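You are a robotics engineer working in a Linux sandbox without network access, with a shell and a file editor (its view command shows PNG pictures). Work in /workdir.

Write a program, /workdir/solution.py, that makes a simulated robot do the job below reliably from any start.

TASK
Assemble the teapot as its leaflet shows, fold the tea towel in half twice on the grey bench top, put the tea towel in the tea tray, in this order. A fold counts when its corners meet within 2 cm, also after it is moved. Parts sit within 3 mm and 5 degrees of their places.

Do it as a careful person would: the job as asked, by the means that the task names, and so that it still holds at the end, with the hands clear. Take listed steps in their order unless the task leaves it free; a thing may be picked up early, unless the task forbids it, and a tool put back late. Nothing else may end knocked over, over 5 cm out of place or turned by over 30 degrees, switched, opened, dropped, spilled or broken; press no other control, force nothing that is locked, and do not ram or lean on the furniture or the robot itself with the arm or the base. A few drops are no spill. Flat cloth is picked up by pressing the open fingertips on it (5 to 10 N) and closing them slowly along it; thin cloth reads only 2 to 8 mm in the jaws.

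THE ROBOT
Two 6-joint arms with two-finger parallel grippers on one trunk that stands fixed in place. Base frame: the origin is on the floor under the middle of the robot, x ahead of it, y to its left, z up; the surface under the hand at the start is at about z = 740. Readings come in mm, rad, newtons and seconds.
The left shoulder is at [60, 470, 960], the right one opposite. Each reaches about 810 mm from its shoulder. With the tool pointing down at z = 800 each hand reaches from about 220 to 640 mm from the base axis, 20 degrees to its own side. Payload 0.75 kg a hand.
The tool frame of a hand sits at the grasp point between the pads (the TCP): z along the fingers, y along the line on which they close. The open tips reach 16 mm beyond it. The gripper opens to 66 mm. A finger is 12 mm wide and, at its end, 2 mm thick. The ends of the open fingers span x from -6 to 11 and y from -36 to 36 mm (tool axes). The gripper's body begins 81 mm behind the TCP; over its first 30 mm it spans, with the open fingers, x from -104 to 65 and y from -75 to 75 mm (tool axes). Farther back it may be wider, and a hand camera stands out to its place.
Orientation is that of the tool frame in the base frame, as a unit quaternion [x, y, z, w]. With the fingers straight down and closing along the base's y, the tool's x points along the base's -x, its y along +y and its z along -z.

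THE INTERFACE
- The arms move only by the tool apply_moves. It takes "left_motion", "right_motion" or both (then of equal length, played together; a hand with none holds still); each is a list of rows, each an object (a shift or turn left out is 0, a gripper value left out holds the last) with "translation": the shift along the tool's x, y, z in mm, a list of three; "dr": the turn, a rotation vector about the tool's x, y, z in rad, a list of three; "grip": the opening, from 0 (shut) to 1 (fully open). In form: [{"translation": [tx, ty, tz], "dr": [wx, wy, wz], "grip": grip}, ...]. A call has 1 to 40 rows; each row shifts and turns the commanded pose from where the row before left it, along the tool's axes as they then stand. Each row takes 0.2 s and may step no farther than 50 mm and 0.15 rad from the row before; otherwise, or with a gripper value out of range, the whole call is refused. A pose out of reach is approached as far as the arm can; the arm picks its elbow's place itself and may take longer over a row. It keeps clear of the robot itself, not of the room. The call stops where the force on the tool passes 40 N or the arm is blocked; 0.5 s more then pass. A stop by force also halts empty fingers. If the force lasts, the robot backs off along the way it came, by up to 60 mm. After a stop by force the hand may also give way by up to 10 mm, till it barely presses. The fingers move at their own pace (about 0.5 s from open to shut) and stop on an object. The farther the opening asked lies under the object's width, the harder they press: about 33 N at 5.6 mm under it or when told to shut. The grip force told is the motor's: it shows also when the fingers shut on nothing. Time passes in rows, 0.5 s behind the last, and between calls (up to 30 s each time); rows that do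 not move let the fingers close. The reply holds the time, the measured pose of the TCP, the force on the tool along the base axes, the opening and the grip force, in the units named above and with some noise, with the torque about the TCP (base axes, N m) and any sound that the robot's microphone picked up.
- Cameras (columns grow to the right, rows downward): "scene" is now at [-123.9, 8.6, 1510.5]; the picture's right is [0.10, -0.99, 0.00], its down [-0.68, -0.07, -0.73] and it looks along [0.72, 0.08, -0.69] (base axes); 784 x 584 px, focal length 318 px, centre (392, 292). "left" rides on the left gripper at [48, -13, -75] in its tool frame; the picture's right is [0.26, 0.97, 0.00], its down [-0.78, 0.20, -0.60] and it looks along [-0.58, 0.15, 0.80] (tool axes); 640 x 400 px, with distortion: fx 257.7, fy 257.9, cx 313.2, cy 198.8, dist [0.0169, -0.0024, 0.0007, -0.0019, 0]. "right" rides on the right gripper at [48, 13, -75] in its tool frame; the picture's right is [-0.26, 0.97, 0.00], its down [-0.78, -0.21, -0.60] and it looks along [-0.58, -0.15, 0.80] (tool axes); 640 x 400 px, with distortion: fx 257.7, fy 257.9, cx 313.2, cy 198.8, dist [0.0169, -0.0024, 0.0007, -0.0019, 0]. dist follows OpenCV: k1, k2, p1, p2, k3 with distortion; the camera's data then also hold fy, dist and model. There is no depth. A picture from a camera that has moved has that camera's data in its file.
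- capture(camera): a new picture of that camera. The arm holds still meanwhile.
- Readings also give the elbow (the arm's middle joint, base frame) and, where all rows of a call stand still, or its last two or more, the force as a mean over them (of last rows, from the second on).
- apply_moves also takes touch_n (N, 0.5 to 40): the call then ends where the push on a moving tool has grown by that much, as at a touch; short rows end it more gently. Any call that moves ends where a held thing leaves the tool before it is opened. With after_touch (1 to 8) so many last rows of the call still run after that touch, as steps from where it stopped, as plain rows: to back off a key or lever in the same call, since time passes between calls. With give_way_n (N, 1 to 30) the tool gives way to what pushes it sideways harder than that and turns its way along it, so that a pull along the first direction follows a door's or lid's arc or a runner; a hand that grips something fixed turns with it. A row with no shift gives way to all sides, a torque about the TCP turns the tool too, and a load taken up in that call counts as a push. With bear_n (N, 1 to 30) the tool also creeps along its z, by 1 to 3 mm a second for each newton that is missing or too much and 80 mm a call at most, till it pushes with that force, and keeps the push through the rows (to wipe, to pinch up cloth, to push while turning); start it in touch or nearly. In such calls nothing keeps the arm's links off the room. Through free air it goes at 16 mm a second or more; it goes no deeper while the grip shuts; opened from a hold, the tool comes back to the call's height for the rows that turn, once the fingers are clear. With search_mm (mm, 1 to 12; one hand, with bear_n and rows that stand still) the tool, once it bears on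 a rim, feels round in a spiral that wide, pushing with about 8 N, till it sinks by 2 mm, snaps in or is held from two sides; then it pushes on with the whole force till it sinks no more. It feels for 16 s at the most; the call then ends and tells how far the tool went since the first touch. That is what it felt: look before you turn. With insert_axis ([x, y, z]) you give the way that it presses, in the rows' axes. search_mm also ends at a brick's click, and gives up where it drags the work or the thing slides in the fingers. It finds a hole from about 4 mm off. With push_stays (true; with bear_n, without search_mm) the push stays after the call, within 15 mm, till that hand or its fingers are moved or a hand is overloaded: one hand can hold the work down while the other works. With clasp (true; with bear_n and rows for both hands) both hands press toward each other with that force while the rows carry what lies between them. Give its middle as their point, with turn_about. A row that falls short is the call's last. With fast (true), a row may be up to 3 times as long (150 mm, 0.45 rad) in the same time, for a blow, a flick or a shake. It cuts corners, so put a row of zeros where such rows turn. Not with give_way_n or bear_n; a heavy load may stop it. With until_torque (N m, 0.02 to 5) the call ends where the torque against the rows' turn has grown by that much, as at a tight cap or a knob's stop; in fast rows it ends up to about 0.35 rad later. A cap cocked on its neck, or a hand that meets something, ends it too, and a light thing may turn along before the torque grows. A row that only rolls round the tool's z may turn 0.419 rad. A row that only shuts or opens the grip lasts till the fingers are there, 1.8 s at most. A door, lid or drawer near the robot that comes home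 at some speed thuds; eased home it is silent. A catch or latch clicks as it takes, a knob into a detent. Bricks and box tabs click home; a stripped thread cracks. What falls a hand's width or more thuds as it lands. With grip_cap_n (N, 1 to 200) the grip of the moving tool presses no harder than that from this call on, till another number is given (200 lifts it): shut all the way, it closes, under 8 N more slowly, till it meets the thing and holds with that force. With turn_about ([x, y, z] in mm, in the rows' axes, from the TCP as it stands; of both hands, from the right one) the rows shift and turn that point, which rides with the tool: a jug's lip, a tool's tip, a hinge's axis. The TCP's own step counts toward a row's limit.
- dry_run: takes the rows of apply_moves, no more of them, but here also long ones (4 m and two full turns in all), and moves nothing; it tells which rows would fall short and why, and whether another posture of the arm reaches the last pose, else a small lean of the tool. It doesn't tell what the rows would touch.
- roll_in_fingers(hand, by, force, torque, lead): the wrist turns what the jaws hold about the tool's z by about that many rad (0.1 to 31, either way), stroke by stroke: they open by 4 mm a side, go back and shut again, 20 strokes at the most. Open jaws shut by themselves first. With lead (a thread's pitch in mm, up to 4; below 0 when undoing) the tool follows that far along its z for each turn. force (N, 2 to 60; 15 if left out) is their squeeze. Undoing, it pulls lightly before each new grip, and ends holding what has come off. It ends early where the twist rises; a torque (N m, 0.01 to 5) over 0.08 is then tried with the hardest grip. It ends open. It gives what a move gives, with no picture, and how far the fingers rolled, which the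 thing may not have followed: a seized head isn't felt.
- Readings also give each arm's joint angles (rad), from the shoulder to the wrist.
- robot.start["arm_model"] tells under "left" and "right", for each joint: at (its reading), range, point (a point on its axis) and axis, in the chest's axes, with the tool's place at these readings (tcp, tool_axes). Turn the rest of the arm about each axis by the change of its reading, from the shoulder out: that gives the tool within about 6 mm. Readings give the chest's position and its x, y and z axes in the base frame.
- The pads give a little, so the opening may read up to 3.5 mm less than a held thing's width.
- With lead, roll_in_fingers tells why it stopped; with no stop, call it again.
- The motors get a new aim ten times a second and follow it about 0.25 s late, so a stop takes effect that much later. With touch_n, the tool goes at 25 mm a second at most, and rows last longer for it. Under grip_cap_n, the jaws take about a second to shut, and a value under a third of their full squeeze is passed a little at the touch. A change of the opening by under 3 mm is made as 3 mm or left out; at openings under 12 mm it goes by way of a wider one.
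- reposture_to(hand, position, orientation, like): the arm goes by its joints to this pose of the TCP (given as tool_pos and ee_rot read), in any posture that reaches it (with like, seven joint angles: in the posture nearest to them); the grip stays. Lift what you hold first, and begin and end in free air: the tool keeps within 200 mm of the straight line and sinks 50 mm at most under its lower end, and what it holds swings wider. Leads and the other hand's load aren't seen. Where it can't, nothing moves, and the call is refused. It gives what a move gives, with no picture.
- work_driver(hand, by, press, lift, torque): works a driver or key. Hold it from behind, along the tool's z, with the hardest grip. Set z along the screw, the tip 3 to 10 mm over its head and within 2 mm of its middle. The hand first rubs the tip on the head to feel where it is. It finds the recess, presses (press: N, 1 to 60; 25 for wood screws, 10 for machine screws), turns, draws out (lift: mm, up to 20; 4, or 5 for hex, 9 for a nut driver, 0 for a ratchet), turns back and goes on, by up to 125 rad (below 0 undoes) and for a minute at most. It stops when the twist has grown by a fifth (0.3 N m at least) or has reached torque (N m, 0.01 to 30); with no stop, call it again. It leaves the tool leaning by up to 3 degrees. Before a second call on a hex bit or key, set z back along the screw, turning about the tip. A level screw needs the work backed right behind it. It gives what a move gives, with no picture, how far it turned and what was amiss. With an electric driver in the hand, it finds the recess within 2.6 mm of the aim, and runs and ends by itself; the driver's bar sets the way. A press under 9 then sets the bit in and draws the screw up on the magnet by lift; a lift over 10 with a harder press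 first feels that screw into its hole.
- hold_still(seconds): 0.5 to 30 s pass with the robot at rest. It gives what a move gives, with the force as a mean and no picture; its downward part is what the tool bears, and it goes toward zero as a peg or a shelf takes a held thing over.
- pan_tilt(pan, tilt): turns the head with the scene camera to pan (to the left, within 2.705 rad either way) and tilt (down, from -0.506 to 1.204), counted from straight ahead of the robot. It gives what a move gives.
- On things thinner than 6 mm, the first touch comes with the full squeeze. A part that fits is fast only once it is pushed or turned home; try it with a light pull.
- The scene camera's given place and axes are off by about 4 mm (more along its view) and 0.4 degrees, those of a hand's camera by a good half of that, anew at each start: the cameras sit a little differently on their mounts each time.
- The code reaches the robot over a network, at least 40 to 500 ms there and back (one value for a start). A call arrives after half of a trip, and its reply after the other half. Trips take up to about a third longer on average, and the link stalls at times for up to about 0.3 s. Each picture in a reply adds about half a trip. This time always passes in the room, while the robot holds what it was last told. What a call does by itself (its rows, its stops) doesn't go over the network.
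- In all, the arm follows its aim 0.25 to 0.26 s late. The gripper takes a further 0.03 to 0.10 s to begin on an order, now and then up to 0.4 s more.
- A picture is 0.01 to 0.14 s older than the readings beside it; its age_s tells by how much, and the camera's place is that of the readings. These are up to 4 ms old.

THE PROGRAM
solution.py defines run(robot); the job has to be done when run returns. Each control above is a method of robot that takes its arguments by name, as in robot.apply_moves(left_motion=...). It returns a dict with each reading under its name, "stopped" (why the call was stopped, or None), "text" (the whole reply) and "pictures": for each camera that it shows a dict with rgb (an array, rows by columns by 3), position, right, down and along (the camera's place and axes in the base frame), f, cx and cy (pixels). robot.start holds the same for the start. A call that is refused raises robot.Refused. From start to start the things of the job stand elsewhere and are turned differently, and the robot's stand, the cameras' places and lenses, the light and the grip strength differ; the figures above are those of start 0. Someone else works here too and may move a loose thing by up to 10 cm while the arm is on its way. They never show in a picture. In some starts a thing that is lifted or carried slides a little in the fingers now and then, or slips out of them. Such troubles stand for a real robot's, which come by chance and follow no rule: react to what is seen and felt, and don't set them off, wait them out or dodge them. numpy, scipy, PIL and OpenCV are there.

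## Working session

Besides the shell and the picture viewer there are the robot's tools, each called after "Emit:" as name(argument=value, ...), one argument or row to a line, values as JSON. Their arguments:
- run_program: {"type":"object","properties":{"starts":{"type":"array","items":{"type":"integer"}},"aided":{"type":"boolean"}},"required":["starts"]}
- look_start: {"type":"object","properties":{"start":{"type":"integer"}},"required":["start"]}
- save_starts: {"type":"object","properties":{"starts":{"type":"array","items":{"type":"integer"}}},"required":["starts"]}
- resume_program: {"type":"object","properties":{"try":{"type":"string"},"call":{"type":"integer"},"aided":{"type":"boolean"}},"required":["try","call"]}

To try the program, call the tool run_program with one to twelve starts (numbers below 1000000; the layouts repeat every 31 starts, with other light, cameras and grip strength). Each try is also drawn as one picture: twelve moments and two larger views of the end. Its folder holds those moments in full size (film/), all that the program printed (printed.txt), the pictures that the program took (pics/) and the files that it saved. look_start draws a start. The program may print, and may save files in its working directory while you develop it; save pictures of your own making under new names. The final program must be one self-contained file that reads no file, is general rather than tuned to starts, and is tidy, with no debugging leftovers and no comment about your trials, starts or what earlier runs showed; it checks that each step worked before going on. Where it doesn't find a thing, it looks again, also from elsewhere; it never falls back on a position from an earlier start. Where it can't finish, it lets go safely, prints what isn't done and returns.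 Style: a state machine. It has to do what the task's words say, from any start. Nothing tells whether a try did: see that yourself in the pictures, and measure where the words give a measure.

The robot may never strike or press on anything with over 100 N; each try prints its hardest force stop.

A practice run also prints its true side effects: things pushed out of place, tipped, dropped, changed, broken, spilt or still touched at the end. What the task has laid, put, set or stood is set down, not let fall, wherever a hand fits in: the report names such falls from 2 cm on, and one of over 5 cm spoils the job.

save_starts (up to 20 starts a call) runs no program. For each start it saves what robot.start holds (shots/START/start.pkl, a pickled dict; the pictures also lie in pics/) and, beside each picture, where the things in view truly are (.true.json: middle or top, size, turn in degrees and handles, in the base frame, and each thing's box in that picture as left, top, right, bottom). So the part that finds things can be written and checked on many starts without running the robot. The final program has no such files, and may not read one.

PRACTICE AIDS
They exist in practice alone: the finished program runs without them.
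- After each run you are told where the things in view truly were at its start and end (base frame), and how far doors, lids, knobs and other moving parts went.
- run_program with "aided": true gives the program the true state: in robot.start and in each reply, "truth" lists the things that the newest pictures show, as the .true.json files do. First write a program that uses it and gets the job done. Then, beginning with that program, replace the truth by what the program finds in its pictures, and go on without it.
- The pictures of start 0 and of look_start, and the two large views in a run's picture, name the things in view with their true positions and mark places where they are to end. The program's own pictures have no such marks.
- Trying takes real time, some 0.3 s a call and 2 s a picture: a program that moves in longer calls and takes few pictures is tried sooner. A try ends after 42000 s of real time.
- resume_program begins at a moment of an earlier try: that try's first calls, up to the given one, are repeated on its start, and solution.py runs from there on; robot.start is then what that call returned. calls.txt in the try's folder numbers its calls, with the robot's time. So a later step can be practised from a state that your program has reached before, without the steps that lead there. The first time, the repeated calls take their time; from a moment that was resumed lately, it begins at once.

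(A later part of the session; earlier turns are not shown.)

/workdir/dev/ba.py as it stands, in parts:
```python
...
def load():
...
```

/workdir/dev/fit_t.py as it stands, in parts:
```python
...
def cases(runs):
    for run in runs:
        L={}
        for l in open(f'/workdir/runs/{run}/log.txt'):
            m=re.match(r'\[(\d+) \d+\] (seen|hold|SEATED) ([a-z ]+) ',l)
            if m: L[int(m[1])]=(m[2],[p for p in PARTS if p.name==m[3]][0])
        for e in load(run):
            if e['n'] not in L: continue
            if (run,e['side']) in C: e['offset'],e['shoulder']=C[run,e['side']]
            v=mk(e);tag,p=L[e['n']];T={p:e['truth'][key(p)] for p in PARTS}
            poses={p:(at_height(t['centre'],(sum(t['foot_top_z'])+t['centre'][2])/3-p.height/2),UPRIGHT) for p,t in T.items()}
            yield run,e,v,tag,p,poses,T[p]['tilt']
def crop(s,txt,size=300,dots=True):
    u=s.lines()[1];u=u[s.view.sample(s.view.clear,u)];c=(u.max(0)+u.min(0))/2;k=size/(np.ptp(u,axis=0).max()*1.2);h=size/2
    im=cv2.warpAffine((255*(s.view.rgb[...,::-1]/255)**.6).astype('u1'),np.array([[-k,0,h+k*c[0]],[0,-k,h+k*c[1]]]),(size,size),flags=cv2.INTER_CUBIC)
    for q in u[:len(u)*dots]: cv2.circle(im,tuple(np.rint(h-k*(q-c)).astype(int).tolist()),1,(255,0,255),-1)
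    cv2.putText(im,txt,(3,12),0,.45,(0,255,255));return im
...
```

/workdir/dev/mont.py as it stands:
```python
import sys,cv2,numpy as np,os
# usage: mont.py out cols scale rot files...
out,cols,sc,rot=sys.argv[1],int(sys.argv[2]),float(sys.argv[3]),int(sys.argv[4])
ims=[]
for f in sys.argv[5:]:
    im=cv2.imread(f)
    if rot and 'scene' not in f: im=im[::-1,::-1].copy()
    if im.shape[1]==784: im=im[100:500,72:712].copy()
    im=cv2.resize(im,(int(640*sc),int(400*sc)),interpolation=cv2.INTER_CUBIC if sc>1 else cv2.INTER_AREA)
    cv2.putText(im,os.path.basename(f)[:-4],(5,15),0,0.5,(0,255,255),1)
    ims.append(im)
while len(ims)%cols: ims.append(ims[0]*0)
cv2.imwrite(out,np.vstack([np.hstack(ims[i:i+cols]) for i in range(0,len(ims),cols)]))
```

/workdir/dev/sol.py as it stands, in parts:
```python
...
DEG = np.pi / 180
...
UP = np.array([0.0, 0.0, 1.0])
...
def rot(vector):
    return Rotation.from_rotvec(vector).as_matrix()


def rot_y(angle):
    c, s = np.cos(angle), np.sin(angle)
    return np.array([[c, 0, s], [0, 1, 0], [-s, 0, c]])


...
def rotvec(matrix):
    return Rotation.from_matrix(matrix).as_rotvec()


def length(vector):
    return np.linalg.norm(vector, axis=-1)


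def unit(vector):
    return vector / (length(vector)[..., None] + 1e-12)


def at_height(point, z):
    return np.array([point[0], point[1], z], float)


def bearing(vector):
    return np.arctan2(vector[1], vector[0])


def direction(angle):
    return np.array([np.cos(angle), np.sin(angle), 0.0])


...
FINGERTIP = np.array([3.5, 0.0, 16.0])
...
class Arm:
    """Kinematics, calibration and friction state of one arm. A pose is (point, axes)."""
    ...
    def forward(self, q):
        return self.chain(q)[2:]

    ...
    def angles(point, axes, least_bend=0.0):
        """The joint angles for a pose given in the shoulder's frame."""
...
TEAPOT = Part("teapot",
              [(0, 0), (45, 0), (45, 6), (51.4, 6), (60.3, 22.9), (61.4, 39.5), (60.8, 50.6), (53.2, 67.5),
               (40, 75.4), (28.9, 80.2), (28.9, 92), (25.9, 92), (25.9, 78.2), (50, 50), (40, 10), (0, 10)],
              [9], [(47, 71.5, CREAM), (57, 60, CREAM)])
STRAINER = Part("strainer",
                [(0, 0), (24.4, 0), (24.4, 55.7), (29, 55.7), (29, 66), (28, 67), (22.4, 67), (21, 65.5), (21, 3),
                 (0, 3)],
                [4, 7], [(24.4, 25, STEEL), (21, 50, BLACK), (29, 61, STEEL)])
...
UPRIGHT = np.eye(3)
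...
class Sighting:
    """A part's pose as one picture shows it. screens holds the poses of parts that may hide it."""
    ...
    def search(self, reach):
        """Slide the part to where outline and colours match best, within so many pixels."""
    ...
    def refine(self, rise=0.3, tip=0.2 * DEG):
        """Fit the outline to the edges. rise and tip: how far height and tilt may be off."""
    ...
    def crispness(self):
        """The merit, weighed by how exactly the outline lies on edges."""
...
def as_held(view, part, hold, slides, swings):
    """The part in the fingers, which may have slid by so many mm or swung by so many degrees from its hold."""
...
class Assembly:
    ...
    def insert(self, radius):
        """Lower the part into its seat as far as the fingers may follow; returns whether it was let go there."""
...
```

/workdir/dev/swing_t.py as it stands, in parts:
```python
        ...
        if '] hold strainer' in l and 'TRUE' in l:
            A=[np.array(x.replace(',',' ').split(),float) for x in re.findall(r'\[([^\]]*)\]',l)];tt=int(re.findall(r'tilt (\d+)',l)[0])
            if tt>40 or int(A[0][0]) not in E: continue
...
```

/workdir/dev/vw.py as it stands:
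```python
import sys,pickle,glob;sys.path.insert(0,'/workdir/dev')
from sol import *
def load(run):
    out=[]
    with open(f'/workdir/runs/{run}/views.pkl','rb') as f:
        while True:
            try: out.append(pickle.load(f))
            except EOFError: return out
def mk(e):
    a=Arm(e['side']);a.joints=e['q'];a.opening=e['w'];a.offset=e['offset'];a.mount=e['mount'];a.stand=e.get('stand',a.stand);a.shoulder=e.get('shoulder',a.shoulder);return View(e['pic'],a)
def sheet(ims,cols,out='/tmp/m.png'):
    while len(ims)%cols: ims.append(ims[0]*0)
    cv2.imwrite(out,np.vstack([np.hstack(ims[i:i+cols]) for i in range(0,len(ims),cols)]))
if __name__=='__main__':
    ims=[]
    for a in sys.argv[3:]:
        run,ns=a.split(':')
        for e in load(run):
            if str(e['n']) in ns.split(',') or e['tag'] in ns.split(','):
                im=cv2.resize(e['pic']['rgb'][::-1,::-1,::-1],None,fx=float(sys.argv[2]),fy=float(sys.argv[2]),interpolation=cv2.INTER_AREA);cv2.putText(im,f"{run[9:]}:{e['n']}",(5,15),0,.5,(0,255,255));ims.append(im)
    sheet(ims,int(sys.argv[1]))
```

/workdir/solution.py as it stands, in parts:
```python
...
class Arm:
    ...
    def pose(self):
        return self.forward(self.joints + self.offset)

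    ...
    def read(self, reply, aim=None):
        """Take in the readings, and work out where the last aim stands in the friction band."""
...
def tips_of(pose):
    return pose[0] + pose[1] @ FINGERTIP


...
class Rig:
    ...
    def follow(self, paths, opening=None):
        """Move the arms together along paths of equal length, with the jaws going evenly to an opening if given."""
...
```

Emit:
resume_program(
  try="106_start1055",
  call=57,
)

```text
start 1055: the program crashed; ended at 144 s after 1 calls; force stops 1, the hardest at 40 N; side effects: none; picture: runs/111_start1055/film.png
truly, at the start (base frame, mm): teapot warmer base middle [440.0, 484.0, 746.0], turned 91.0 degrees; candle dish middle [704.0, -196.0, 746.0], turned 91.0 degrees; tealight middle [575.0, -112.0, 748.0], turned -114.0 degrees; warmer ring middle [598.0, 688.0, 762.0], turned -119.0 degrees; enamel teapot middle [276.0, 475.0, 786.0], turned -88.0 degrees; tea strainer middle [570.0, 430.0, 773.0], turned 113.0 degrees; tea towel middle [385.0, 151.0, 741.0], its own corners [[236.0, -54.0, 742.0], [518.0, -56.0, 741.0], [527.0, 347.0, 741.0], [245.0, 349.0, 744.0]], 100% lying open; grey bench top top [550.0, 150.0, 740.0], turned -90.0 degrees; tray top [362.0, -237.0, 746.0], turned -95.0 degrees; tea tray middle [362.0, -237.0, 749.0], turned -95.0 degrees; teapot leaflet middle [736.0, 253.0, 873.0], turned -89.0 degrees
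truly, at the end (base frame, mm): teapot warmer base middle [440.0, 484.0, 746.0], turned 91.0 degrees; candle dish middle [704.0, -196.0, 746.0], turned 91.0 degrees; tealight middle [575.0, -112.0, 748.0], turned -114.0 degrees; warmer ring middle [598.0, 688.0, 762.0], turned -119.0 degrees; enamel teapot middle [317.0, 578.0, 790.0], turned -94.0 degrees; tea strainer middle [570.0, 430.0, 773.0], turned 113.0 degrees; teapot lid middle [651.0, -344.0, 756.0], turned 175.0 degrees; tea towel middle [386.0, 150.0, 741.0], its own corners [[237.0, -54.0, 741.0], [519.0, -57.0, 741.0], [527.0, 346.0, 741.0], [246.0, 348.0, 744.0]], 100% lying open; grey bench top top [550.0, 150.0, 740.0], turned -90.0 degrees; tray top [362.0, -237.0, 746.0], turned -95.0 degrees
Traceback (most recent call last):
  File "solution.py", line 2440, in run
    w.follow({a:path});print(a.pose[0],a.force)
    ~~~~~~~~^^^^^^^^^^
  File "solution.py", line 403, in follow
    self.play({arm: rows[arm][batch] for arm in rows}, {arm: aims[arm][batch][-1] for arm in rows})
    ~~~~~~~~~^^^^^^^^^^^^^^^^^^^^^^^^^^^^^^^^^^^^^^^^^^^^^^^^^^^^^^^^^^^^^^^^^^^^^^^^^^^^^^^^^^^^^^
  File "solution.py", line 381, in play
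    raise StepFailed(stopped)
<run_path>.StepFailed: stopped in row 15 (left hand): the force on the tool passed its limit at 40 N (the readings are from after the stop); the commanded pose is now the measured one
```

```bash
cd /workdir && python - <<'E'
s=open('solution.py').read()
s=s.replace("    w.follow({a:path});print(a.pose[0],a.force)\n","    w.follow({a:path[:4]});print(tips_of(a.pose),a.force);robot.capture(camera='left')\n    w.follow({a:path[4:7]});print(tips_of(a.pose),a.force);robot.capture(camera='left')\n    w.follow({a:path[7:10]});print(tips_of(a.pose),a.force);robot.capture(camera='left')\n")
open('solution.py','w').write(s)
E
```

```text
(no output)
```

Emit:
resume_program(
  try="106_start1055",
  call=57,
)

```text
start 1055: the program ran to its end; ended at 147 s after 6 calls; force stops 0; side effects: none; picture: runs/112_start1055/film.png
truly, at the start (base frame, mm): teapot warmer base middle [440.0, 484.0, 746.0], turned 91.0 degrees; candle dish middle [704.0, -196.0, 746.0], turned 91.0 degrees; tealight middle [575.0, -112.0, 748.0], turned -114.0 degrees; warmer ring middle [598.0, 688.0, 762.0], turned -119.0 degrees; enamel teapot middle [276.0, 475.0, 786.0], turned -88.0 degrees; tea strainer middle [570.0, 430.0, 773.0], turned 113.0 degrees; tea towel middle [385.0, 151.0, 741.0], its own corners [[236.0, -54.0, 742.0], [518.0, -56.0, 741.0], [527.0, 347.0, 741.0], [245.0, 349.0, 744.0]], 100% lying open; grey bench top top [550.0, 150.0, 740.0], turned -90.0 degrees; tray top [362.0, -237.0, 746.0], turned -95.0 degrees; tea tray middle [362.0, -237.0, 749.0], turned -95.0 degrees; teapot leaflet middle [736.0, 253.0, 873.0], turned -89.0 degrees
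truly, at the end (base frame, mm): teapot warmer base middle [440.0, 484.0, 746.0], turned 91.0 degrees; candle dish middle [704.0, -196.0, 746.0], turned 91.0 degrees; tealight middle [575.0, -112.0, 748.0], turned -114.0 degrees; warmer ring middle [598.0, 688.0, 762.0], turned -119.0 degrees; enamel teapot middle [317.0, 558.0, 786.0], turned -87.0 degrees; tea strainer middle [570.0, 430.0, 773.0], turned 113.0 degrees; teapot lid middle [651.0, -344.0, 756.0], turned 175.0 degrees; tea towel middle [386.0, 150.0, 741.0], its own corners [[237.0, -54.0, 741.0], [519.0, -57.0, 741.0], [527.0, 346.0, 741.0], [246.0, 348.0, 744.0]], 100% lying open; grey bench top top [550.0, 150.0, 740.0], turned -90.0 degrees; tray top [362.0, -237.0, 746.0], turned -95.0 degrees
[313.3 382.3 863.2] [ 3.  -0.6 -1.2]
[303.7 484.9 858.6] [ 3.5 -0.2 -2.1]
[294.8 581.1 858. ] [-2.7 -1.4 -0.1]
```

```bash
cd /workdir && python dev/mont.py /tmp/m.png 3 0.8 0 $(ls runs/112_start1055/pics/*left.png | tail -3)
```

```text
(no output)
```

View /tmp/m.png

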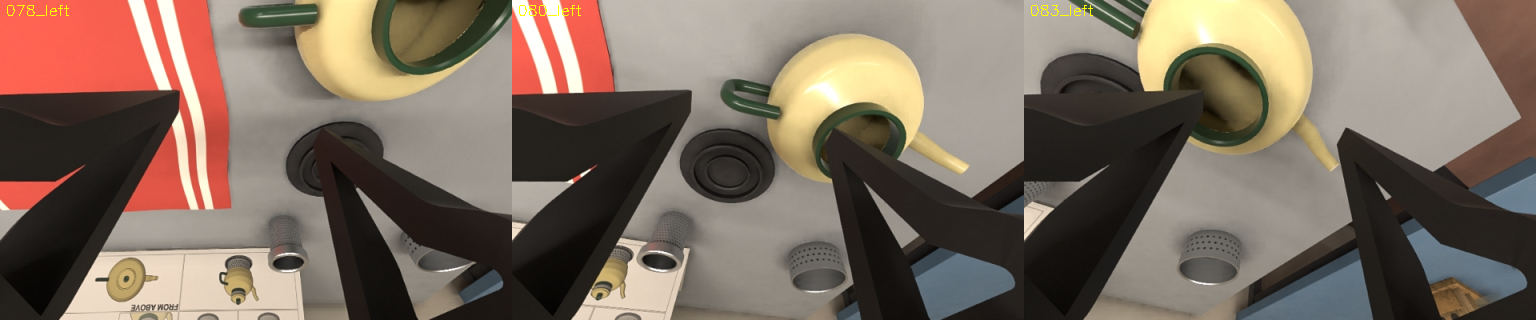

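```bash
cd /workdir && cat > dev/jam_t.py <<'E'
import json
from fit_t import *
np.set_printoptions(precision=1,suppress=True)
E=[e for e in load('107_start1053') if e['side']=='left'];e0=[e for e in E if e['n']==280][0]
a0=Arm('left');P,A=a0.forward(e0['q']);pc=e0['pic']
cam=lambda d:(np.array(d['position']),rot(rotvec(np.column_stack([d[k] for k in('right','down','along')]))))
mp,ma=(cam(pc)[0]-P)@A,A.T@cam(pc)[1]
def view(name,w):
    d=json.load(open(f'/workdir/runs/106_start1053/pics/{name}.json'));d['rgb']=cv2.imread(f'/workdir/runs/106_start1053/pics/{name}.png')[...,::-1]
    ax=cam(d)[1]@ma.T;p=cam(d)[0]-ax@mp
    return mk({**e0,'pic':d,'w':w,'q':a0.angles(p-a0.shoulder,ax)})
if __name__=='__main__':
    v=mk(e0);hold=((np.array([453.1,320.4,896.6])-v.tool[0])@v.tool[1],v.tool[1].T)
    ims=[]
    for n in ('297_left','299_left','301_left'):
        v=view(n,56.6);s=as_held(v,STRAINER,hold,(2.5,5,8),());print(n,s.foot,s.tilt/DEG,s.merit,tips_of(v.tool),v.tool[1][:,2]);ims.append(crop(s,n,400))
        hold=(s.foot-v.tool[0])@v.tool[1],v.tool[1].T@s.axes
    v=view('309_left',56.6)
    tips,axes=tips_of(v.tool),v.tool[1];print(tips)
    for swing in range(-21,22,3):
        sw=axes@rot_y(swing*DEG);pose=tips+sw@(hold[0]-FINGERTIP),sw@hold[1]
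        s=Sighting(v,STRAINER,pose).search(5).refine(.6,.5*DEG);print(swing,round(s.merit,2),round(s.crispness(),2),s.foot-pose[0],round(s.tilt/DEG,1),s.foot)
    s=as_held(v,STRAINER,hold,(),np.outer((-1,1),np.arange(3,22,3)).ravel());print(s.tilt/DEG,s.merit);ims.append(crop(s,'309',400))
    v=view('317_left',66);seat=np.array([455.,321,822]);poses={TEAPOT:(np.array([455.,321,785]),UPRIGHT)}
    s=Sighting(v,STRAINER,(seat,UPRIGHT),poses).search(14).refine(.6,.5*DEG);print('seated',s.merit,s.crispness(),s.foot-seat);ims.append(crop(s,'317',400))
    R=[]
    for t,k in product((0,10,20,30,40),range(16)):
        ax=rot(t*DEG*direction(k*np.pi/8));p=seat+UP*50
        s=Sighting(v,STRAINER,(p,ax),poses).search(14).refine(.6,.5*DEG);R.append((s.crispness(),s.merit,t,k,s))
    R.sort(key=lambda r:-r[0]);print([np.round(r[:4],2).tolist() for r in R[:8]])
    s=R[0][4].refine(5,5*DEG).refine(5,5*DEG);print(s.merit,s.foot-seat,s.tilt/DEG,bearing(s.axes[:,2])/DEG);ims.append(crop(s,'317',400))
    sheet(ims,3)
E
cd dev && python jam_t.py; cd ..; python - <<'E'
import glob,re,numpy as np,collections
M=collections.defaultdict(list);H=[];L=[]
for f in sorted(glob.glob('/workdir/runs/*/log.txt')):
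    if int(f.split('/')[3][:3])<66: continue
    ls=open(f).read().splitlines()
    for i,l in enumerate(ls):
        m=re.search(r'\] SEATED ([a-z ]+) (-?[\d.]+)',l)
        if m: M[m[1]].append((float(m[2]),f.split('/')[3]))
        if re.search(r'lowered \[.*\] 48 ',l):
            z=float(re.search(r'lowered \[([^\]]*)',l)[1].split()[2])
            c=re.search(r'circled \[([^\]]*)',ls[i+1])
            h=next((x for x in ls[i:i+4] if 'hold strainer' in x),None)
            if h:
                m=re.search(r'hold strainer [\d.]+ ([\d.]+) \[[^\]]*\] ([\d.]+).*tilt (\d+)',h)
                if m: H.append((float(m[1]),float(m[2]),int(m[3]),z,float(c[1].split()[2]) if c else None,f.split('/')[3]))
for k,v in M.items(): print(k,len(v),sorted(v)[:4],np.median([x[0] for x in v]))
print(len(H),sum(h[4] is not None for h in H))
for h in sorted(H)[:12]: print(h)
print([h for h in H if h[2]>1])
E
```

```text
297_left [600.2 353.3 742.7] 0.5714640347990724 0.5051622159561665 [600.1 355.2 805.6] [ 0.  0. -1.]
299_left [426.5 329.5 922.2] 0.524811947302276 0.5872288929653833 [425.1 329.8 985. ] [-0.  0. -1.]
301_left [450.  320.9 887.6] 0.6691099531770867 0.5703129704286912 [448.9 321.1 950.3] [-0.  0. -1.]
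[450.5 321.1 926.4]
-21 0.41 0.12 [-2.1  1.1 -0.2] 20.5 [470.5 313.7 868.2]
-18 0.42 0.12 [-1.4  1.  -0.2] 17.5 [468.4 314.7 867. ]
-15 0.42 0.13 [-1.   1.  -0.1] 14.5 [465.9 315.9 866.1]
-12 0.44 0.13 [-0.4  0.7 -0.1] 11.5 [463.5 316.7 865.3]
-9 0.26 0.06 [-2.   1.  -0.2] 8.4 [458.9 318.2 864.5]
-6 0.38 0.12 [-1.9  1.1 -0.1] 5.5 [456.  319.4 864.1]
-3 0.39 0.13 [-1.   0.8 -0.1] 2.5 [453.8 320.3 863.8]
0 0.41 0.12 [-0.6  0.   0. ] 0.5 [451.2 320.8 863.8]
3 0.4 0.13 [-0.7  0.3  0.1] 3.5 [448.1 322.3 863.8]
6 0.37 0.11 [-0.  -0.1  0.1] 6.5 [445.7 323.1 864. ]
9 0.48 0.13 [ 1.7 -0.6 -0. ] 9.5 [444.4 323.8 864.3]
12 0.4 0.11 [ 1.4 -0.9  0.1] 12.5 [441.1 324.7 865. ]
15 0.33 0.06 [ 1.7 -0.4  0.1] 15.4 [438.4 326.3 865.7]
18 0.28 0.05 [0.9 0.1 0.1] 18.5 [434.7 328.  866.5]
21 0.3 0.07 [-0.9  1.2 -0. ] 21.5 [430.  330.2 867.4]
0.5291446250928913 0.4081740285435229
seated 0.30262585282385107 0.08972849748916531 [-1.3  2.6  0. ]
[[0.09, 0.25, 30.0, 12.0], [0.09, 0.39, 20.0, 3.0], [0.08, 0.3, 10.0, 2.0], [0.08, 0.31, 20.0, 4.0], [0.08, 0.29, 10.0, 3.0], [0.07, 0.27, 30.0, 4.0], [0.07, 0.27, 30.0, 3.0], [0.06, 0.26, 40.0, 4.0]]
0.2646935916256088 [-5.4  1.7 48.7] 29.882076335950305 176.47090996153634
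candle dish 105 [(0.7, '076_start251'), (0.73, '105_start1041'), (0.74, '076_start251'), (0.75, '079_start321')] 0.88
tealight 87 [(0.84, '068_start219'), (0.84, '076_start269'), (0.84, '079_start321'), (0.84, '105_start1041')] 0.94
warmer ring 93 [(0.55, '077_start288'), (0.59, '105_start1044'), (0.62, '076_start251'), (0.62, '079_start314')] 0.67
teapot 87 [(0.73, '095_start330'), (0.74, '105_start1030'), (0.76, '068_start240'), (0.77, '068_start219')] 0.84
strainer 84 [(0.38, '068_start240'), (0.56, '077_start280'), (0.56, '105_start1041'), (0.58, '068_start218')] 0.62
lid 82 [(0.66, '079_start322'), (0.69, '095_start335'), (0.69, '105_start1044'), (0.7, '095_start331')] 0.79
79 18
(0.5, 0.36, 2, -1.6, None, '095_start334')
(0.51, 0.54, 3, 6.5, 4.7, '068_start234')
(0.52, 0.46, 11, 2.7, 2.1, '077_start291')
(0.53, 0.5, 1, 4.8, -2.2, '107_start1053')
(0.54, 0.2, 0, 5.0, -3.1, '076_start276')
(0.56, 0.07, 0, 0.4, None, '085_start1001')
(0.56, 0.1, 1, 2.3, -0.7, '105_start1042')
(0.56, 0.13, 0, 1.4, None, '079_start320')
(0.56, 0.18, 0, 0.6, None, '107_start1055')
(0.56, 0.24, 0, 0.4, None, '078_start303')
(0.57, 0.2, 1, -2.2, None, '077_start280')
(0.57, 0.24, 1, -0.8, None, '079_start311')
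[(0.51, 0.54, 3, 6.5, 4.7, '068_start234'), (0.58, 0.37, 2, 0.7, None, '076_start258'), (0.6, 15.07, 6, 6.7, 0.6, '077_start291'), (0.52, 0.46, 11, 2.7, 2.1, '077_start291'), (0.58, 0.34, 2, 2.8, -1.4, '078_start301'), (0.5, 0.36, 2, -1.6, None, '095_start334'), (0.57, 15.3, 2, 0.4, None, '105_start1007')]
```

View /tmp/m.png

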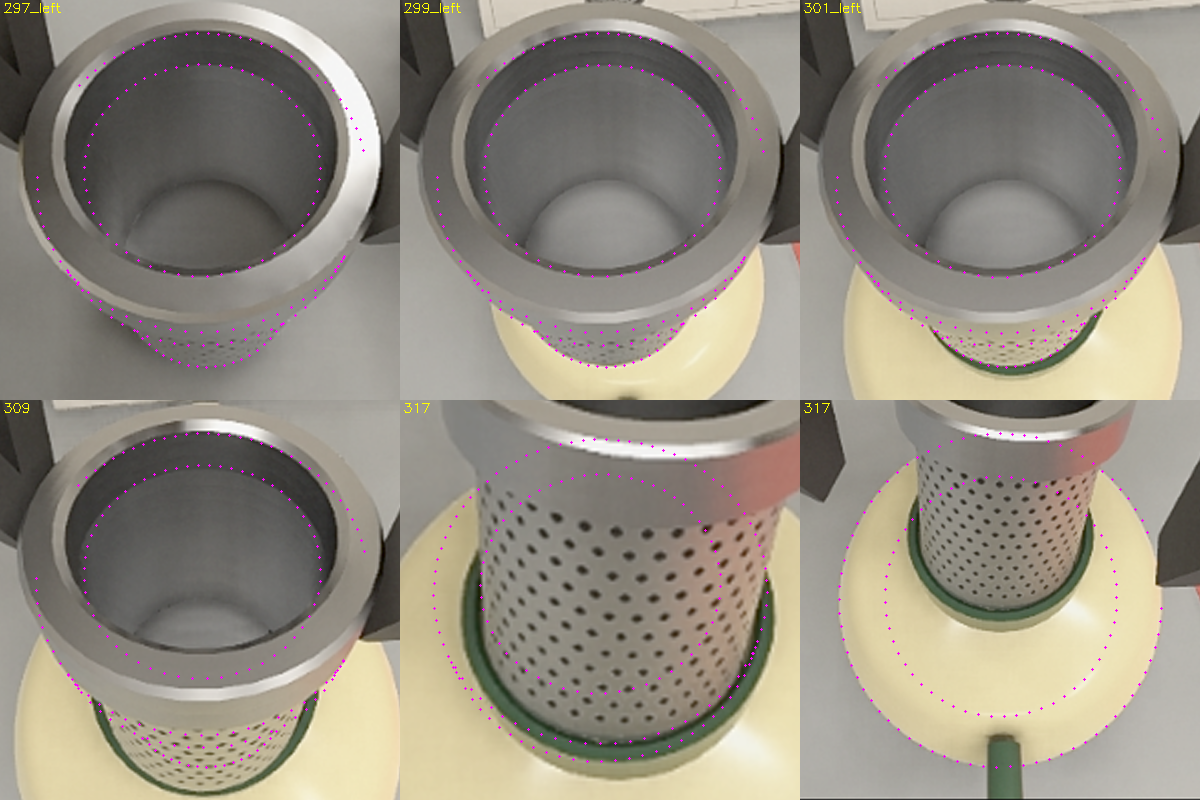

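```bash
cd /workdir/dev && sed -i 's/453.1,320.4,896.6/453.1,320.4,tips_of(v.tool)[2]-53/' jam_t.py && sed -i 's/for t,k in product((0,10,20,30,40),range(16)):/for t,k in product((10,20,25,30,35),range(32)):/; s/k\*np.pi\/8));p=seat+UP\*50/k*np.pi\/16));p=seat+UP*45/' jam_t.py && python jam_t.py
```

```text
297_left [600.1 354.2 752.8] 0.5785143176851891 0.5172956005097545 [600.1 355.2 805.6] [ 0.  0. -1.]
299_left [425.5 329.5 932.4] 0.6731313289832214 0.5727602646646167 [425.1 329.8 985. ] [-0.  0. -1.]
301_left [449.  320.9 897.8] 0.9144748831004799 0.5607056475568053 [448.9 321.1 950.3] [-0.  0. -1.]
[450.5 321.1 926.4]
-21 0.31 0.07 [ 0.8 -0.8  0. ] 20.3 [469.  313.1 877.6]
-18 0.32 0.08 [ 0.2 -0.5  0. ] 17.3 [466.1 314.3 876.7]
-15 0.35 0.08 [-0.1 -0.   0.1] 14.3 [463.4 315.8 875.9]
-12 0.33 0.09 [-0.4  1.5  0.2] 11.3 [460.6 318.3 875.3]
-9 0.34 0.11 [ 1.4 -0.9  0.1] 8.3 [459.8 316.9 874.7]
-6 0.43 0.11 [ 1.  -0.7  0. ] 5.3 [456.9 318.  874.3]
-3 0.41 0.13 [ 0.3 -0.3  0. ] 2.3 [453.6 319.4 874. ]
0 0.41 0.15 [ 0.6 -0.   0.1] 0.7 [451.4 320.7 874. ]
3 0.43 0.14 [0.4 0.  0.2] 3.7 [448.7 321.8 874.1]
6 0.45 0.15 [-0.1  0.2  0.4] 6.8 [445.6 323.  874.6]
9 0.48 0.11 [ 0.6 -0.4  0.3] 9.7 [443.7 323.4 874.9]
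12 0.47 0.15 [ 2.3 -0.6  0. ] 12.7 [443.  324.2 875.1]
15 0.41 0.08 [ 2.2 -0.7  0.2] 15.6 [440.3 325.  875.8]
18 0.26 0.04 [ 1.8 -0.4  0.1] 18.7 [437.5 326.3 876.5]
21 0.22 0.03 [ 1.6 -0.8  0.1] 21.7 [434.9 326.9 877.4]
0.7164853317276019 0.4140763651634024
seated 0.30262585282385107 0.08972849748916531 [-1.3  2.6  0. ]
[[0.13, 0.48, 20.0, 6.0], [0.12, 0.43, 20.0, 5.0], [0.12, 0.4, 20.0, 7.0], [0.11, 0.37, 25.0, 6.0], [0.11, 0.4, 10.0, 7.0], [0.1, 0.31, 10.0, 4.0], [0.09, 0.36, 10.0, 5.0], [0.09, 0.34, 20.0, 8.0]]
0.5659361093961809 [-7.4  1.3 44.8] 20.369294815126498 -18.673588633438428
```

View /tmp/m.png

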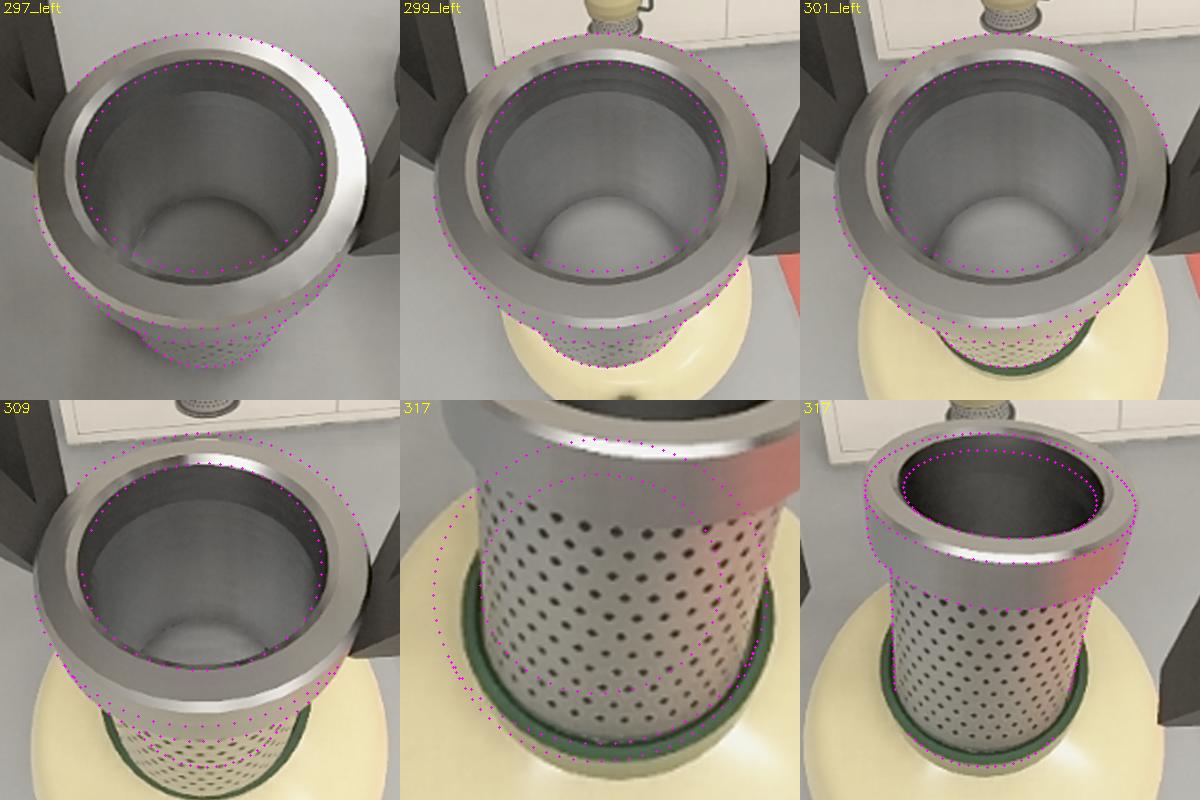

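```bash
cd /workdir && cat > /tmp/ins.py <<'E'
import sys;sys.path.insert(0,'/workdir/dev')
from vw import *
import re
np.set_printoptions(precision=1,suppress=True)
vec=lambda s:np.array(s.replace(',',' ').split(),float)
R=[]
for f in sorted(glob.glob('/workdir/runs/*/log.txt')):
    run=f.split('/')[3]
    if int(run[:3])<68: continue
    ls=open(f).read().splitlines();V=None
    for i,l in enumerate(ls):
        if re.search(r'lowered \[.*\] 48 ',l):
            b=next(x for x in ls[i::-1] if 'hold strainer' in x);h=next((x for x in ls[i:i+4] if 'hold strainer' in x),None)
            if not h: continue
            V=V or {e['n']:e for e in load(run)}
            eb,ea=[V.get(int(re.match(r'\[(\d+)',x)[1])) for x in (b,h)]
            if not eb or not ea: continue
            vb,va=mk(eb),mk(ea);foot=vec(re.findall(r'\[([^\]]*)\]',b)[1])
            sb=Sighting(vb,STRAINER,(foot,UPRIGHT)).search(3).refine(.6,.5*DEG)
            hold=(sb.foot-vb.tool[0])@vb.tool[1],vb.tool[1].T@sb.axes
            sa=as_held(va,STRAINER,hold,(),())
            z=vec(re.search(r'lowered \[([^\]]*)',l)[1]);circ='circled' in ls[i+1]
            T=lambda e,k:np.array(e['truth'][k]['centre'])
            ax=unit(at_height(vb.tool[1][:,0],0));ay=vb.tool[1][:,1]
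            d=T(ea,'strainer')-T(ea,'teapot')
            R.append((round(sa.crispness()/sb.crispness(),2),round(sb.crispness(),2),ea['truth']['strainer']['tilt'],circ,z[2],np.array([d@ax,d@ay]),(sa.foot-va.tool[0])@va.tool[1]-hold[0],round(np.arcsin(-vb.tool[1][2,0])/DEG),run))
R.sort(key=lambda r:r[0])
for r in R[:16]: print(*r)
print(len(R));D=np.array([r[5] for r in R if not r[3]]);print(D.mean(0),D.std(0))
print([(r[7],r[8]) for r in R if r[3]]);print([r[7] for r in R if not r[3]])
E
python /tmp/ins.py; grep -n "SEATED strainer" runs/068_start240/log.txt | cut -c1-250
```

```text
0.49 0.31 2 True 2.8 [ 1.8 -0.8] [-0.3  0.4 -0.2] 0 078_start301
0.51 0.23 6 True 6.7 [ 1.9 -0.5] [-1.5  1.6 -0.2] 0 077_start291
0.59 0.23 3 True 6.5 [1.2 0.8] [-0.7  0.1 -0.3] 10 068_start234
0.66 0.22 2 False -1.6 [2.1 0.5] [-0.4  0.5 -0.1] 0 095_start334
0.73 0.15 2 False 0.4 [ 1.  -0.2] [ 0.4 -0.1 -0.1] 0 105_start1007
0.79 0.2 2 False 0.7 [-0.9 -0. ] [ 0.  -0.1  0. ] -1 076_start258
0.8 0.29 0 False -2.6 [0.4 0.9] [-0.1  0.  -0. ] 0 076_start277
0.83 0.3 1 False -2.2 [-1.   0.7] [ 0.2 -0.1 -0. ] 0 077_start280
0.86 0.22 1 False 1.1 [1.2 0.7] [-0.1 -0.   0. ] 10 078_start296
0.86 0.31 0 False 0.4 [1.3 0.3] [-0.1  0.1 -0. ] 0 079_start308
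0.88 0.28 1 True 4.8 [0.7 1.7] [-0.2  0.1 -0.2] 0 107_start1053
0.9 0.3 0 False 0.9 [ 0.  -0.1] [ 0.3 -0.1 -0. ] 0 078_start294
0.91 0.29 0 False -0.9 [ 0.7 -1. ] [-0.2 -0.1 -0.1] 0 079_start314
0.91 0.26 0 False 0.6 [-1. -0.] [0.3 0.  0. ] 0 107_start1055
0.92 0.24 0 True 2.3 [0.  0.2] [ 0. -0. -0.] 10 077_start293
0.92 0.25 0 False 1.5 [ 0.  -0.1] [-0.1 -0.   0.1] 1 095_start330
79
[0.4 0.1] [0.9 0.6]
[(0, '078_start301'), (0, '077_start291'), (10, '068_start234'), (0, '107_start1053'), (10, '077_start293'), (0, '076_start267'), (0, '105_start1042'), (1, '079_start321'), (-15, '077_start291'), (0, '107_start1052'), (0, '076_start259'), (-1, '095_start1023'), (0, '077_start287'), (-1, '076_start276'), (0, '077_start284'), (0, '105_start1007'), (0, '076_start221'), (-1, '105_start1044')]
[0, 0, -1, 0, 0, 10, 0, 0, 0, 0, 1, 0, 1, 25, 24, 1, 0, 1, 0, 0, 1, 1, 0, 0, 0, 0, 0, -1, 0, 0, 0, 0, 0, 0, 0, 0, 0, 0, 0, 0, 0, 1, 0, 0, 0, 0, 0, 0, 0, 0, 0, 0, 0, 0, 0, 0, 0, 1, 0, 0, 1]
160:[289 581] SEATED strainer 0.38 [-2.2 -3.1  4.5] 10.56 TRUE [423.0, 309.0, 903.0] z [854.0, 952.0] tilt 30 yaw 13.0 TRUE [431.0, 306.0, 834.0] z [781.0, 886.0] tilt 3 yaw 180.0
```

```bash
cd /workdir/dev && cat > jam2_t.py <<'E'
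from jam_t import *
vec=lambda s:np.array(s.replace(',',' ').split(),float)
def table(v,hold,back):
    tips,axes=tips_of(v.tool),v.tool[1];piv=FINGERTIP-back*UP;out=[]
    for swing in range(-18,19,3):
        sw=axes@rot_y(swing*DEG);pose=v.tool[0]+axes@piv+sw@(hold[0]-piv),sw@hold[1]
        s=Sighting(v,STRAINER,pose).search(5).refine(.6,.5*DEG);out.append(round(100*(s.crispness()+.04)/(1+(length(s.foot-pose[0])/3)**2)))
    return out
v=view('301_left',56.6);s=Sighting(v,STRAINER,(np.array([449,320.9,897.8]),UPRIGHT)).search(3).refine(.6,.5*DEG);hold=(s.foot-v.tool[0])@v.tool[1],v.tool[1].T@s.axes;print(s.crispness())
v=view('309_left',56.6)
for b in (0,4,7,10,13): print(b,table(v,hold,b))
for run in ('078_start301','077_start291','068_start234','095_start334','105_start1007','076_start258','076_start277','107_start1053','078_start296'):
    ls=open(f'/workdir/runs/{run}/log.txt').read().splitlines();V={e['n']:e for e in load(run)}
    for i,l in enumerate(ls):
        if re.search(r'lowered \[.*\] 48 ',l):
            b=next(x for x in ls[i::-1] if 'hold strainer' in x);h=next((x for x in ls[i:i+4] if 'hold strainer' in x),None)
            eb,ea=[V.get(int(re.match(r'\[(\d+)',x)[1])) for x in (b,h)]
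            vb,va=mk(eb),mk(ea);foot=vec(re.findall(r'\[([^\]]*)\]',b)[1])
            sb=Sighting(vb,STRAINER,(foot,UPRIGHT)).search(3).refine(.6,.5*DEG)
            hold=(sb.foot-vb.tool[0])@vb.tool[1],vb.tool[1].T@sb.axes
            print(run,eb['truth']['strainer']['tilt'],ea['truth']['strainer']['tilt'])
            for b in (0,7): print('  ',b,table(va,hold,b))
E
python jam2_t.py
```

```text
0.1502627590292407
0 [9, 9, 9, 8, 11, 14, 16, 17, 15, 14, 9, 8, 7]
4 [13, 8, 9, 14, 15, 12, 16, 16, 19, 12, 7, 10, 7]
7 [8, 10, 13, 15, 12, 15, 16, 15, 17, 11, 8, 10, 8]
10 [15, 16, 18, 17, 10, 10, 16, 15, 14, 11, 8, 10, 8]
13 [14, 17, 19, 17, 15, 9, 16, 15, 14, 10, 9, 7, 7]
078_start301 0 2
   0 [12, 11, 18, 19, 18, 29, 18, 17, 10, 9, 7, 5, 6]
   7 [15, 17, 21, 20, 20, 29, 18, 16, 10, 7, 7, 6, 7]
077_start291 0 6
   0 [13, 23, 25, 27, 19, 16, 10, 8, 7, 4, 5, 6, 6]
   7 [13, 20, 23, 21, 20, 18, 10, 8, 7, 8, 7, 7, 9]
077_start291 9 11
   0 [9, 8, 8, 9, 12, 16, 20, 16, 12, 7, 8, 13, 7]
   7 [10, 10, 11, 14, 12, 17, 20, 15, 12, 9, 8, 12, 11]
068_start234 0 3
   0 [9, 10, 13, 13, 16, 26, 16, 10, 10, 7, 8, 4, 6]
   7 [13, 12, 16, 14, 16, 28, 16, 8, 7, 5, 7, 9, 6]Traceback (most recent call last):
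  File "/workdir/dev/jam2_t.py", line 17, in <module>
    eb,ea=[V.get(int(re.match(r'\[(\d+)',x)[1])) for x in (b,h)]
                     ~~~~~~~~^^^^^^^^^^^^^^
    return _compile(pattern, flags).match(string)
           ~~~~~~~~~~~~~~~~~~~~~~~~~~~~~~^^^^^^^^
TypeError: expected string or bytes-like object, got 'NoneType'
```

```bash
cd /workdir/dev && cat > jam3_t.py <<'E'
from jam_t import *
ims=[]
for n,foot in (('297_left',[600.1,354.2,752.8]),('299_left',[425.5,329.5,932.4]),('301_left',[449,320.9,897.8]),('309_left',[451,321,874])):
    v=view(n,56.6);hold=(np.array(foot)-v.tool[0])@v.tool[1],v.tool[1].T
    axes=v.tool[1];piv=FINGERTIP-7*UP;R=[]
    for slide in (-2,0,2,4):
        row=[]
        for swing in range(-15,16,2):
            sw=axes@rot_y(swing*DEG);pose=v.tool[0]+axes@piv+sw@(hold[0]-piv)-slide*UP,sw@hold[1]
            s=Sighting(v,STRAINER,pose).search(8).refine(.6,.5*DEG);row.append(round(100*s.crispness()));R.append((row[-1],s))
        print(n,slide,row)
    s=max(R,key=lambda r:r[0])[1].refine(3,3*DEG).refine(3,3*DEG)
    print('  best',s.crispness(),s.merit,s.foot,(s.foot-v.tool[0])@axes,s.axes[:,2]@axes/DEG);ims.append(crop(s,n,700))
sheet(ims,2)
E
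python jam3_t.py
```

```text
297_left -2 [13, 13, 10, 10, 10, 11, 9, 11, 17, 15, 16, 11, 10, 7, 7, 4]
297_left 0 [11, 12, 11, 15, 14, 16, 17, 18, 16, 14, 12, 9, 10, 8, 6, 7]
297_left 2 [15, 14, 14, 18, 20, 12, 11, 9, 11, 11, 11, 5, 4, 7, 8, 5]
297_left 4 [8, 10, 10, 12, 9, 10, 12, 5, 3, 10, 7, 8, 8, 8, 6, 6]
  best 0.19988427791512392 0.5312726113479305 [597.  347.3 751.6] [-5.2  0.5 69.9] [  7.4  -0.6 -56.8]
299_left -2 [12, 7, 8, 10, 10, 9, 6, 10, 19, 12, 14, 11, 7, 10, 8, 7]
299_left 0 [7, 10, 12, 15, 14, 15, 18, 17, 30, 15, 9, 10, 6, 10, 7, 4]
299_left 2 [14, 15, 15, 14, 15, 15, 14, 9, 12, 12, 5, 3, 9, 7, 5, 4]
299_left 4 [10, 10, 9, 18, 14, 8, 7, 8, 6, 11, 9, 8, 10, 7, 7, 6]
  best 0.2950478247125817 0.5738309510257743 [425.4 329.3 932.7] [ 2.5 -0.3 68.2] [ -0.1   0.3 -57.3]
301_left -2 [12, 13, 10, 9, 11, 9, 11, 15, 21, 17, 13, 12, 8, 8, 7, 8]
301_left 0 [8, 8, 6, 13, 13, 15, 16, 15, 28, 14, 11, 8, 6, 8, 6, 5]
301_left 2 [12, 14, 15, 12, 17, 12, 14, 11, 11, 10, 8, 3, 5, 5, 6, 5]
301_left 4 [10, 12, 13, 13, 10, 9, 12, 6, 5, 15, 10, 7, 8, 9, 9, 6]
  best 0.2941994088903576 0.5635376209684629 [448.8 320.6 898.1] [ 2.6 -0.3 68.2] [ -0.1   0.4 -57.3]
309_left -2 [7, 8, 11, 15, 13, 15, 13, 12, 8, 11, 14, 22, 16, 16, 8, 5]
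309_left 0 [13, 14, 12, 13, 9, 7, 8, 13, 15, 15, 11, 15, 11, 10, 5, 6]
309_left 2 [9, 8, 5, 10, 16, 12, 10, 12, 12, 9, 7, 6, 8, 7, 8, 7]
309_left 4 [9, 10, 11, 12, 7, 10, 7, 8, 6, 9, 7, 9, 12, 8, 8, 9]
  best 0.25650709179595227 0.5397080381472209 [444.6 322.3 876.5] [ 8.9 -0.9 65.9] [ -6.2   0.2 -57. ]
```

View /tmp/m.png

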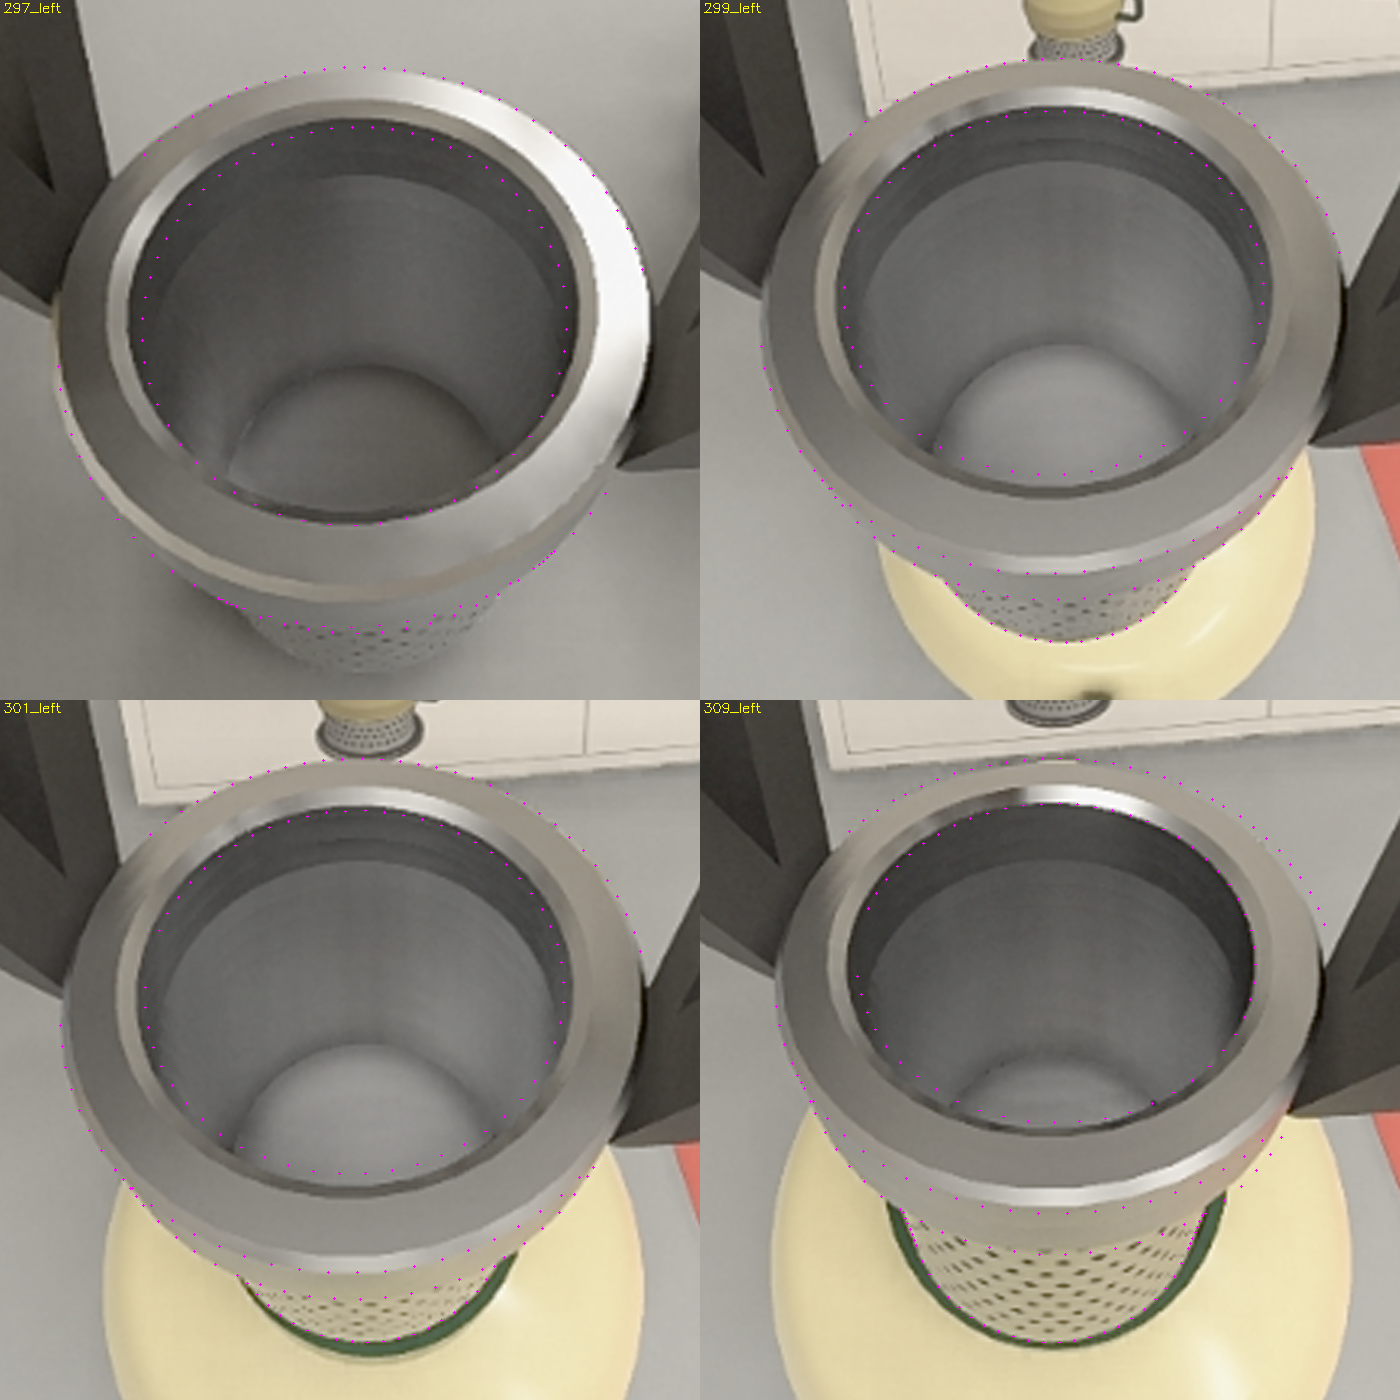

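```bash
cd /workdir/dev && cat > sec_t.py <<'E'
from fit_t import *
import matplotlib
E
python -c "import matplotlib" ; cat > sec_t.py <<'E'
from fit_t import *
np.set_printoptions(precision=2,suppress=True)
vec=lambda s:np.array(s.replace(',',' ').split(),float)
def held(first=76,every=1):
    for f in sorted(glob.glob('/workdir/runs/*/log.txt'))[::every]:
        run=f.split('/')[3]
        if int(run[:3])<first: continue
        ls=open(f).read().splitlines();V=None
        for i,l in enumerate(ls[:-1]):
            if 'hold strainer' in l and 'stack?' in ls[i+1] and re.search(r'tilt 0 ',l):
                V=V or {e['n']:e for e in load(run)};e=V.get(int(re.match(r'\[(\d+)',l)[1]))
                if e: yield run,e,vec(re.findall(r'\[([^\]]*)\]',l)[1])
if __name__=='__main__':
    H=list(held());pickle.dump(H,open('/tmp/held.pkl','wb'));print(len(H))
    ims=[]
    for run,e,foot in H[::6][:12]:
        s=Sighting(mk(e),STRAINER,(foot,UPRIGHT)).refine(1,.5*DEG);ims.append(crop(s,run,450))
    sheet(ims,4)
E
python sec_t.py
```

```text
51Traceback (most recent call last):
  File "<string>", line 1, in <module>
    import matplotlib
ModuleNotFoundError: No module named 'matplotlib'
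```

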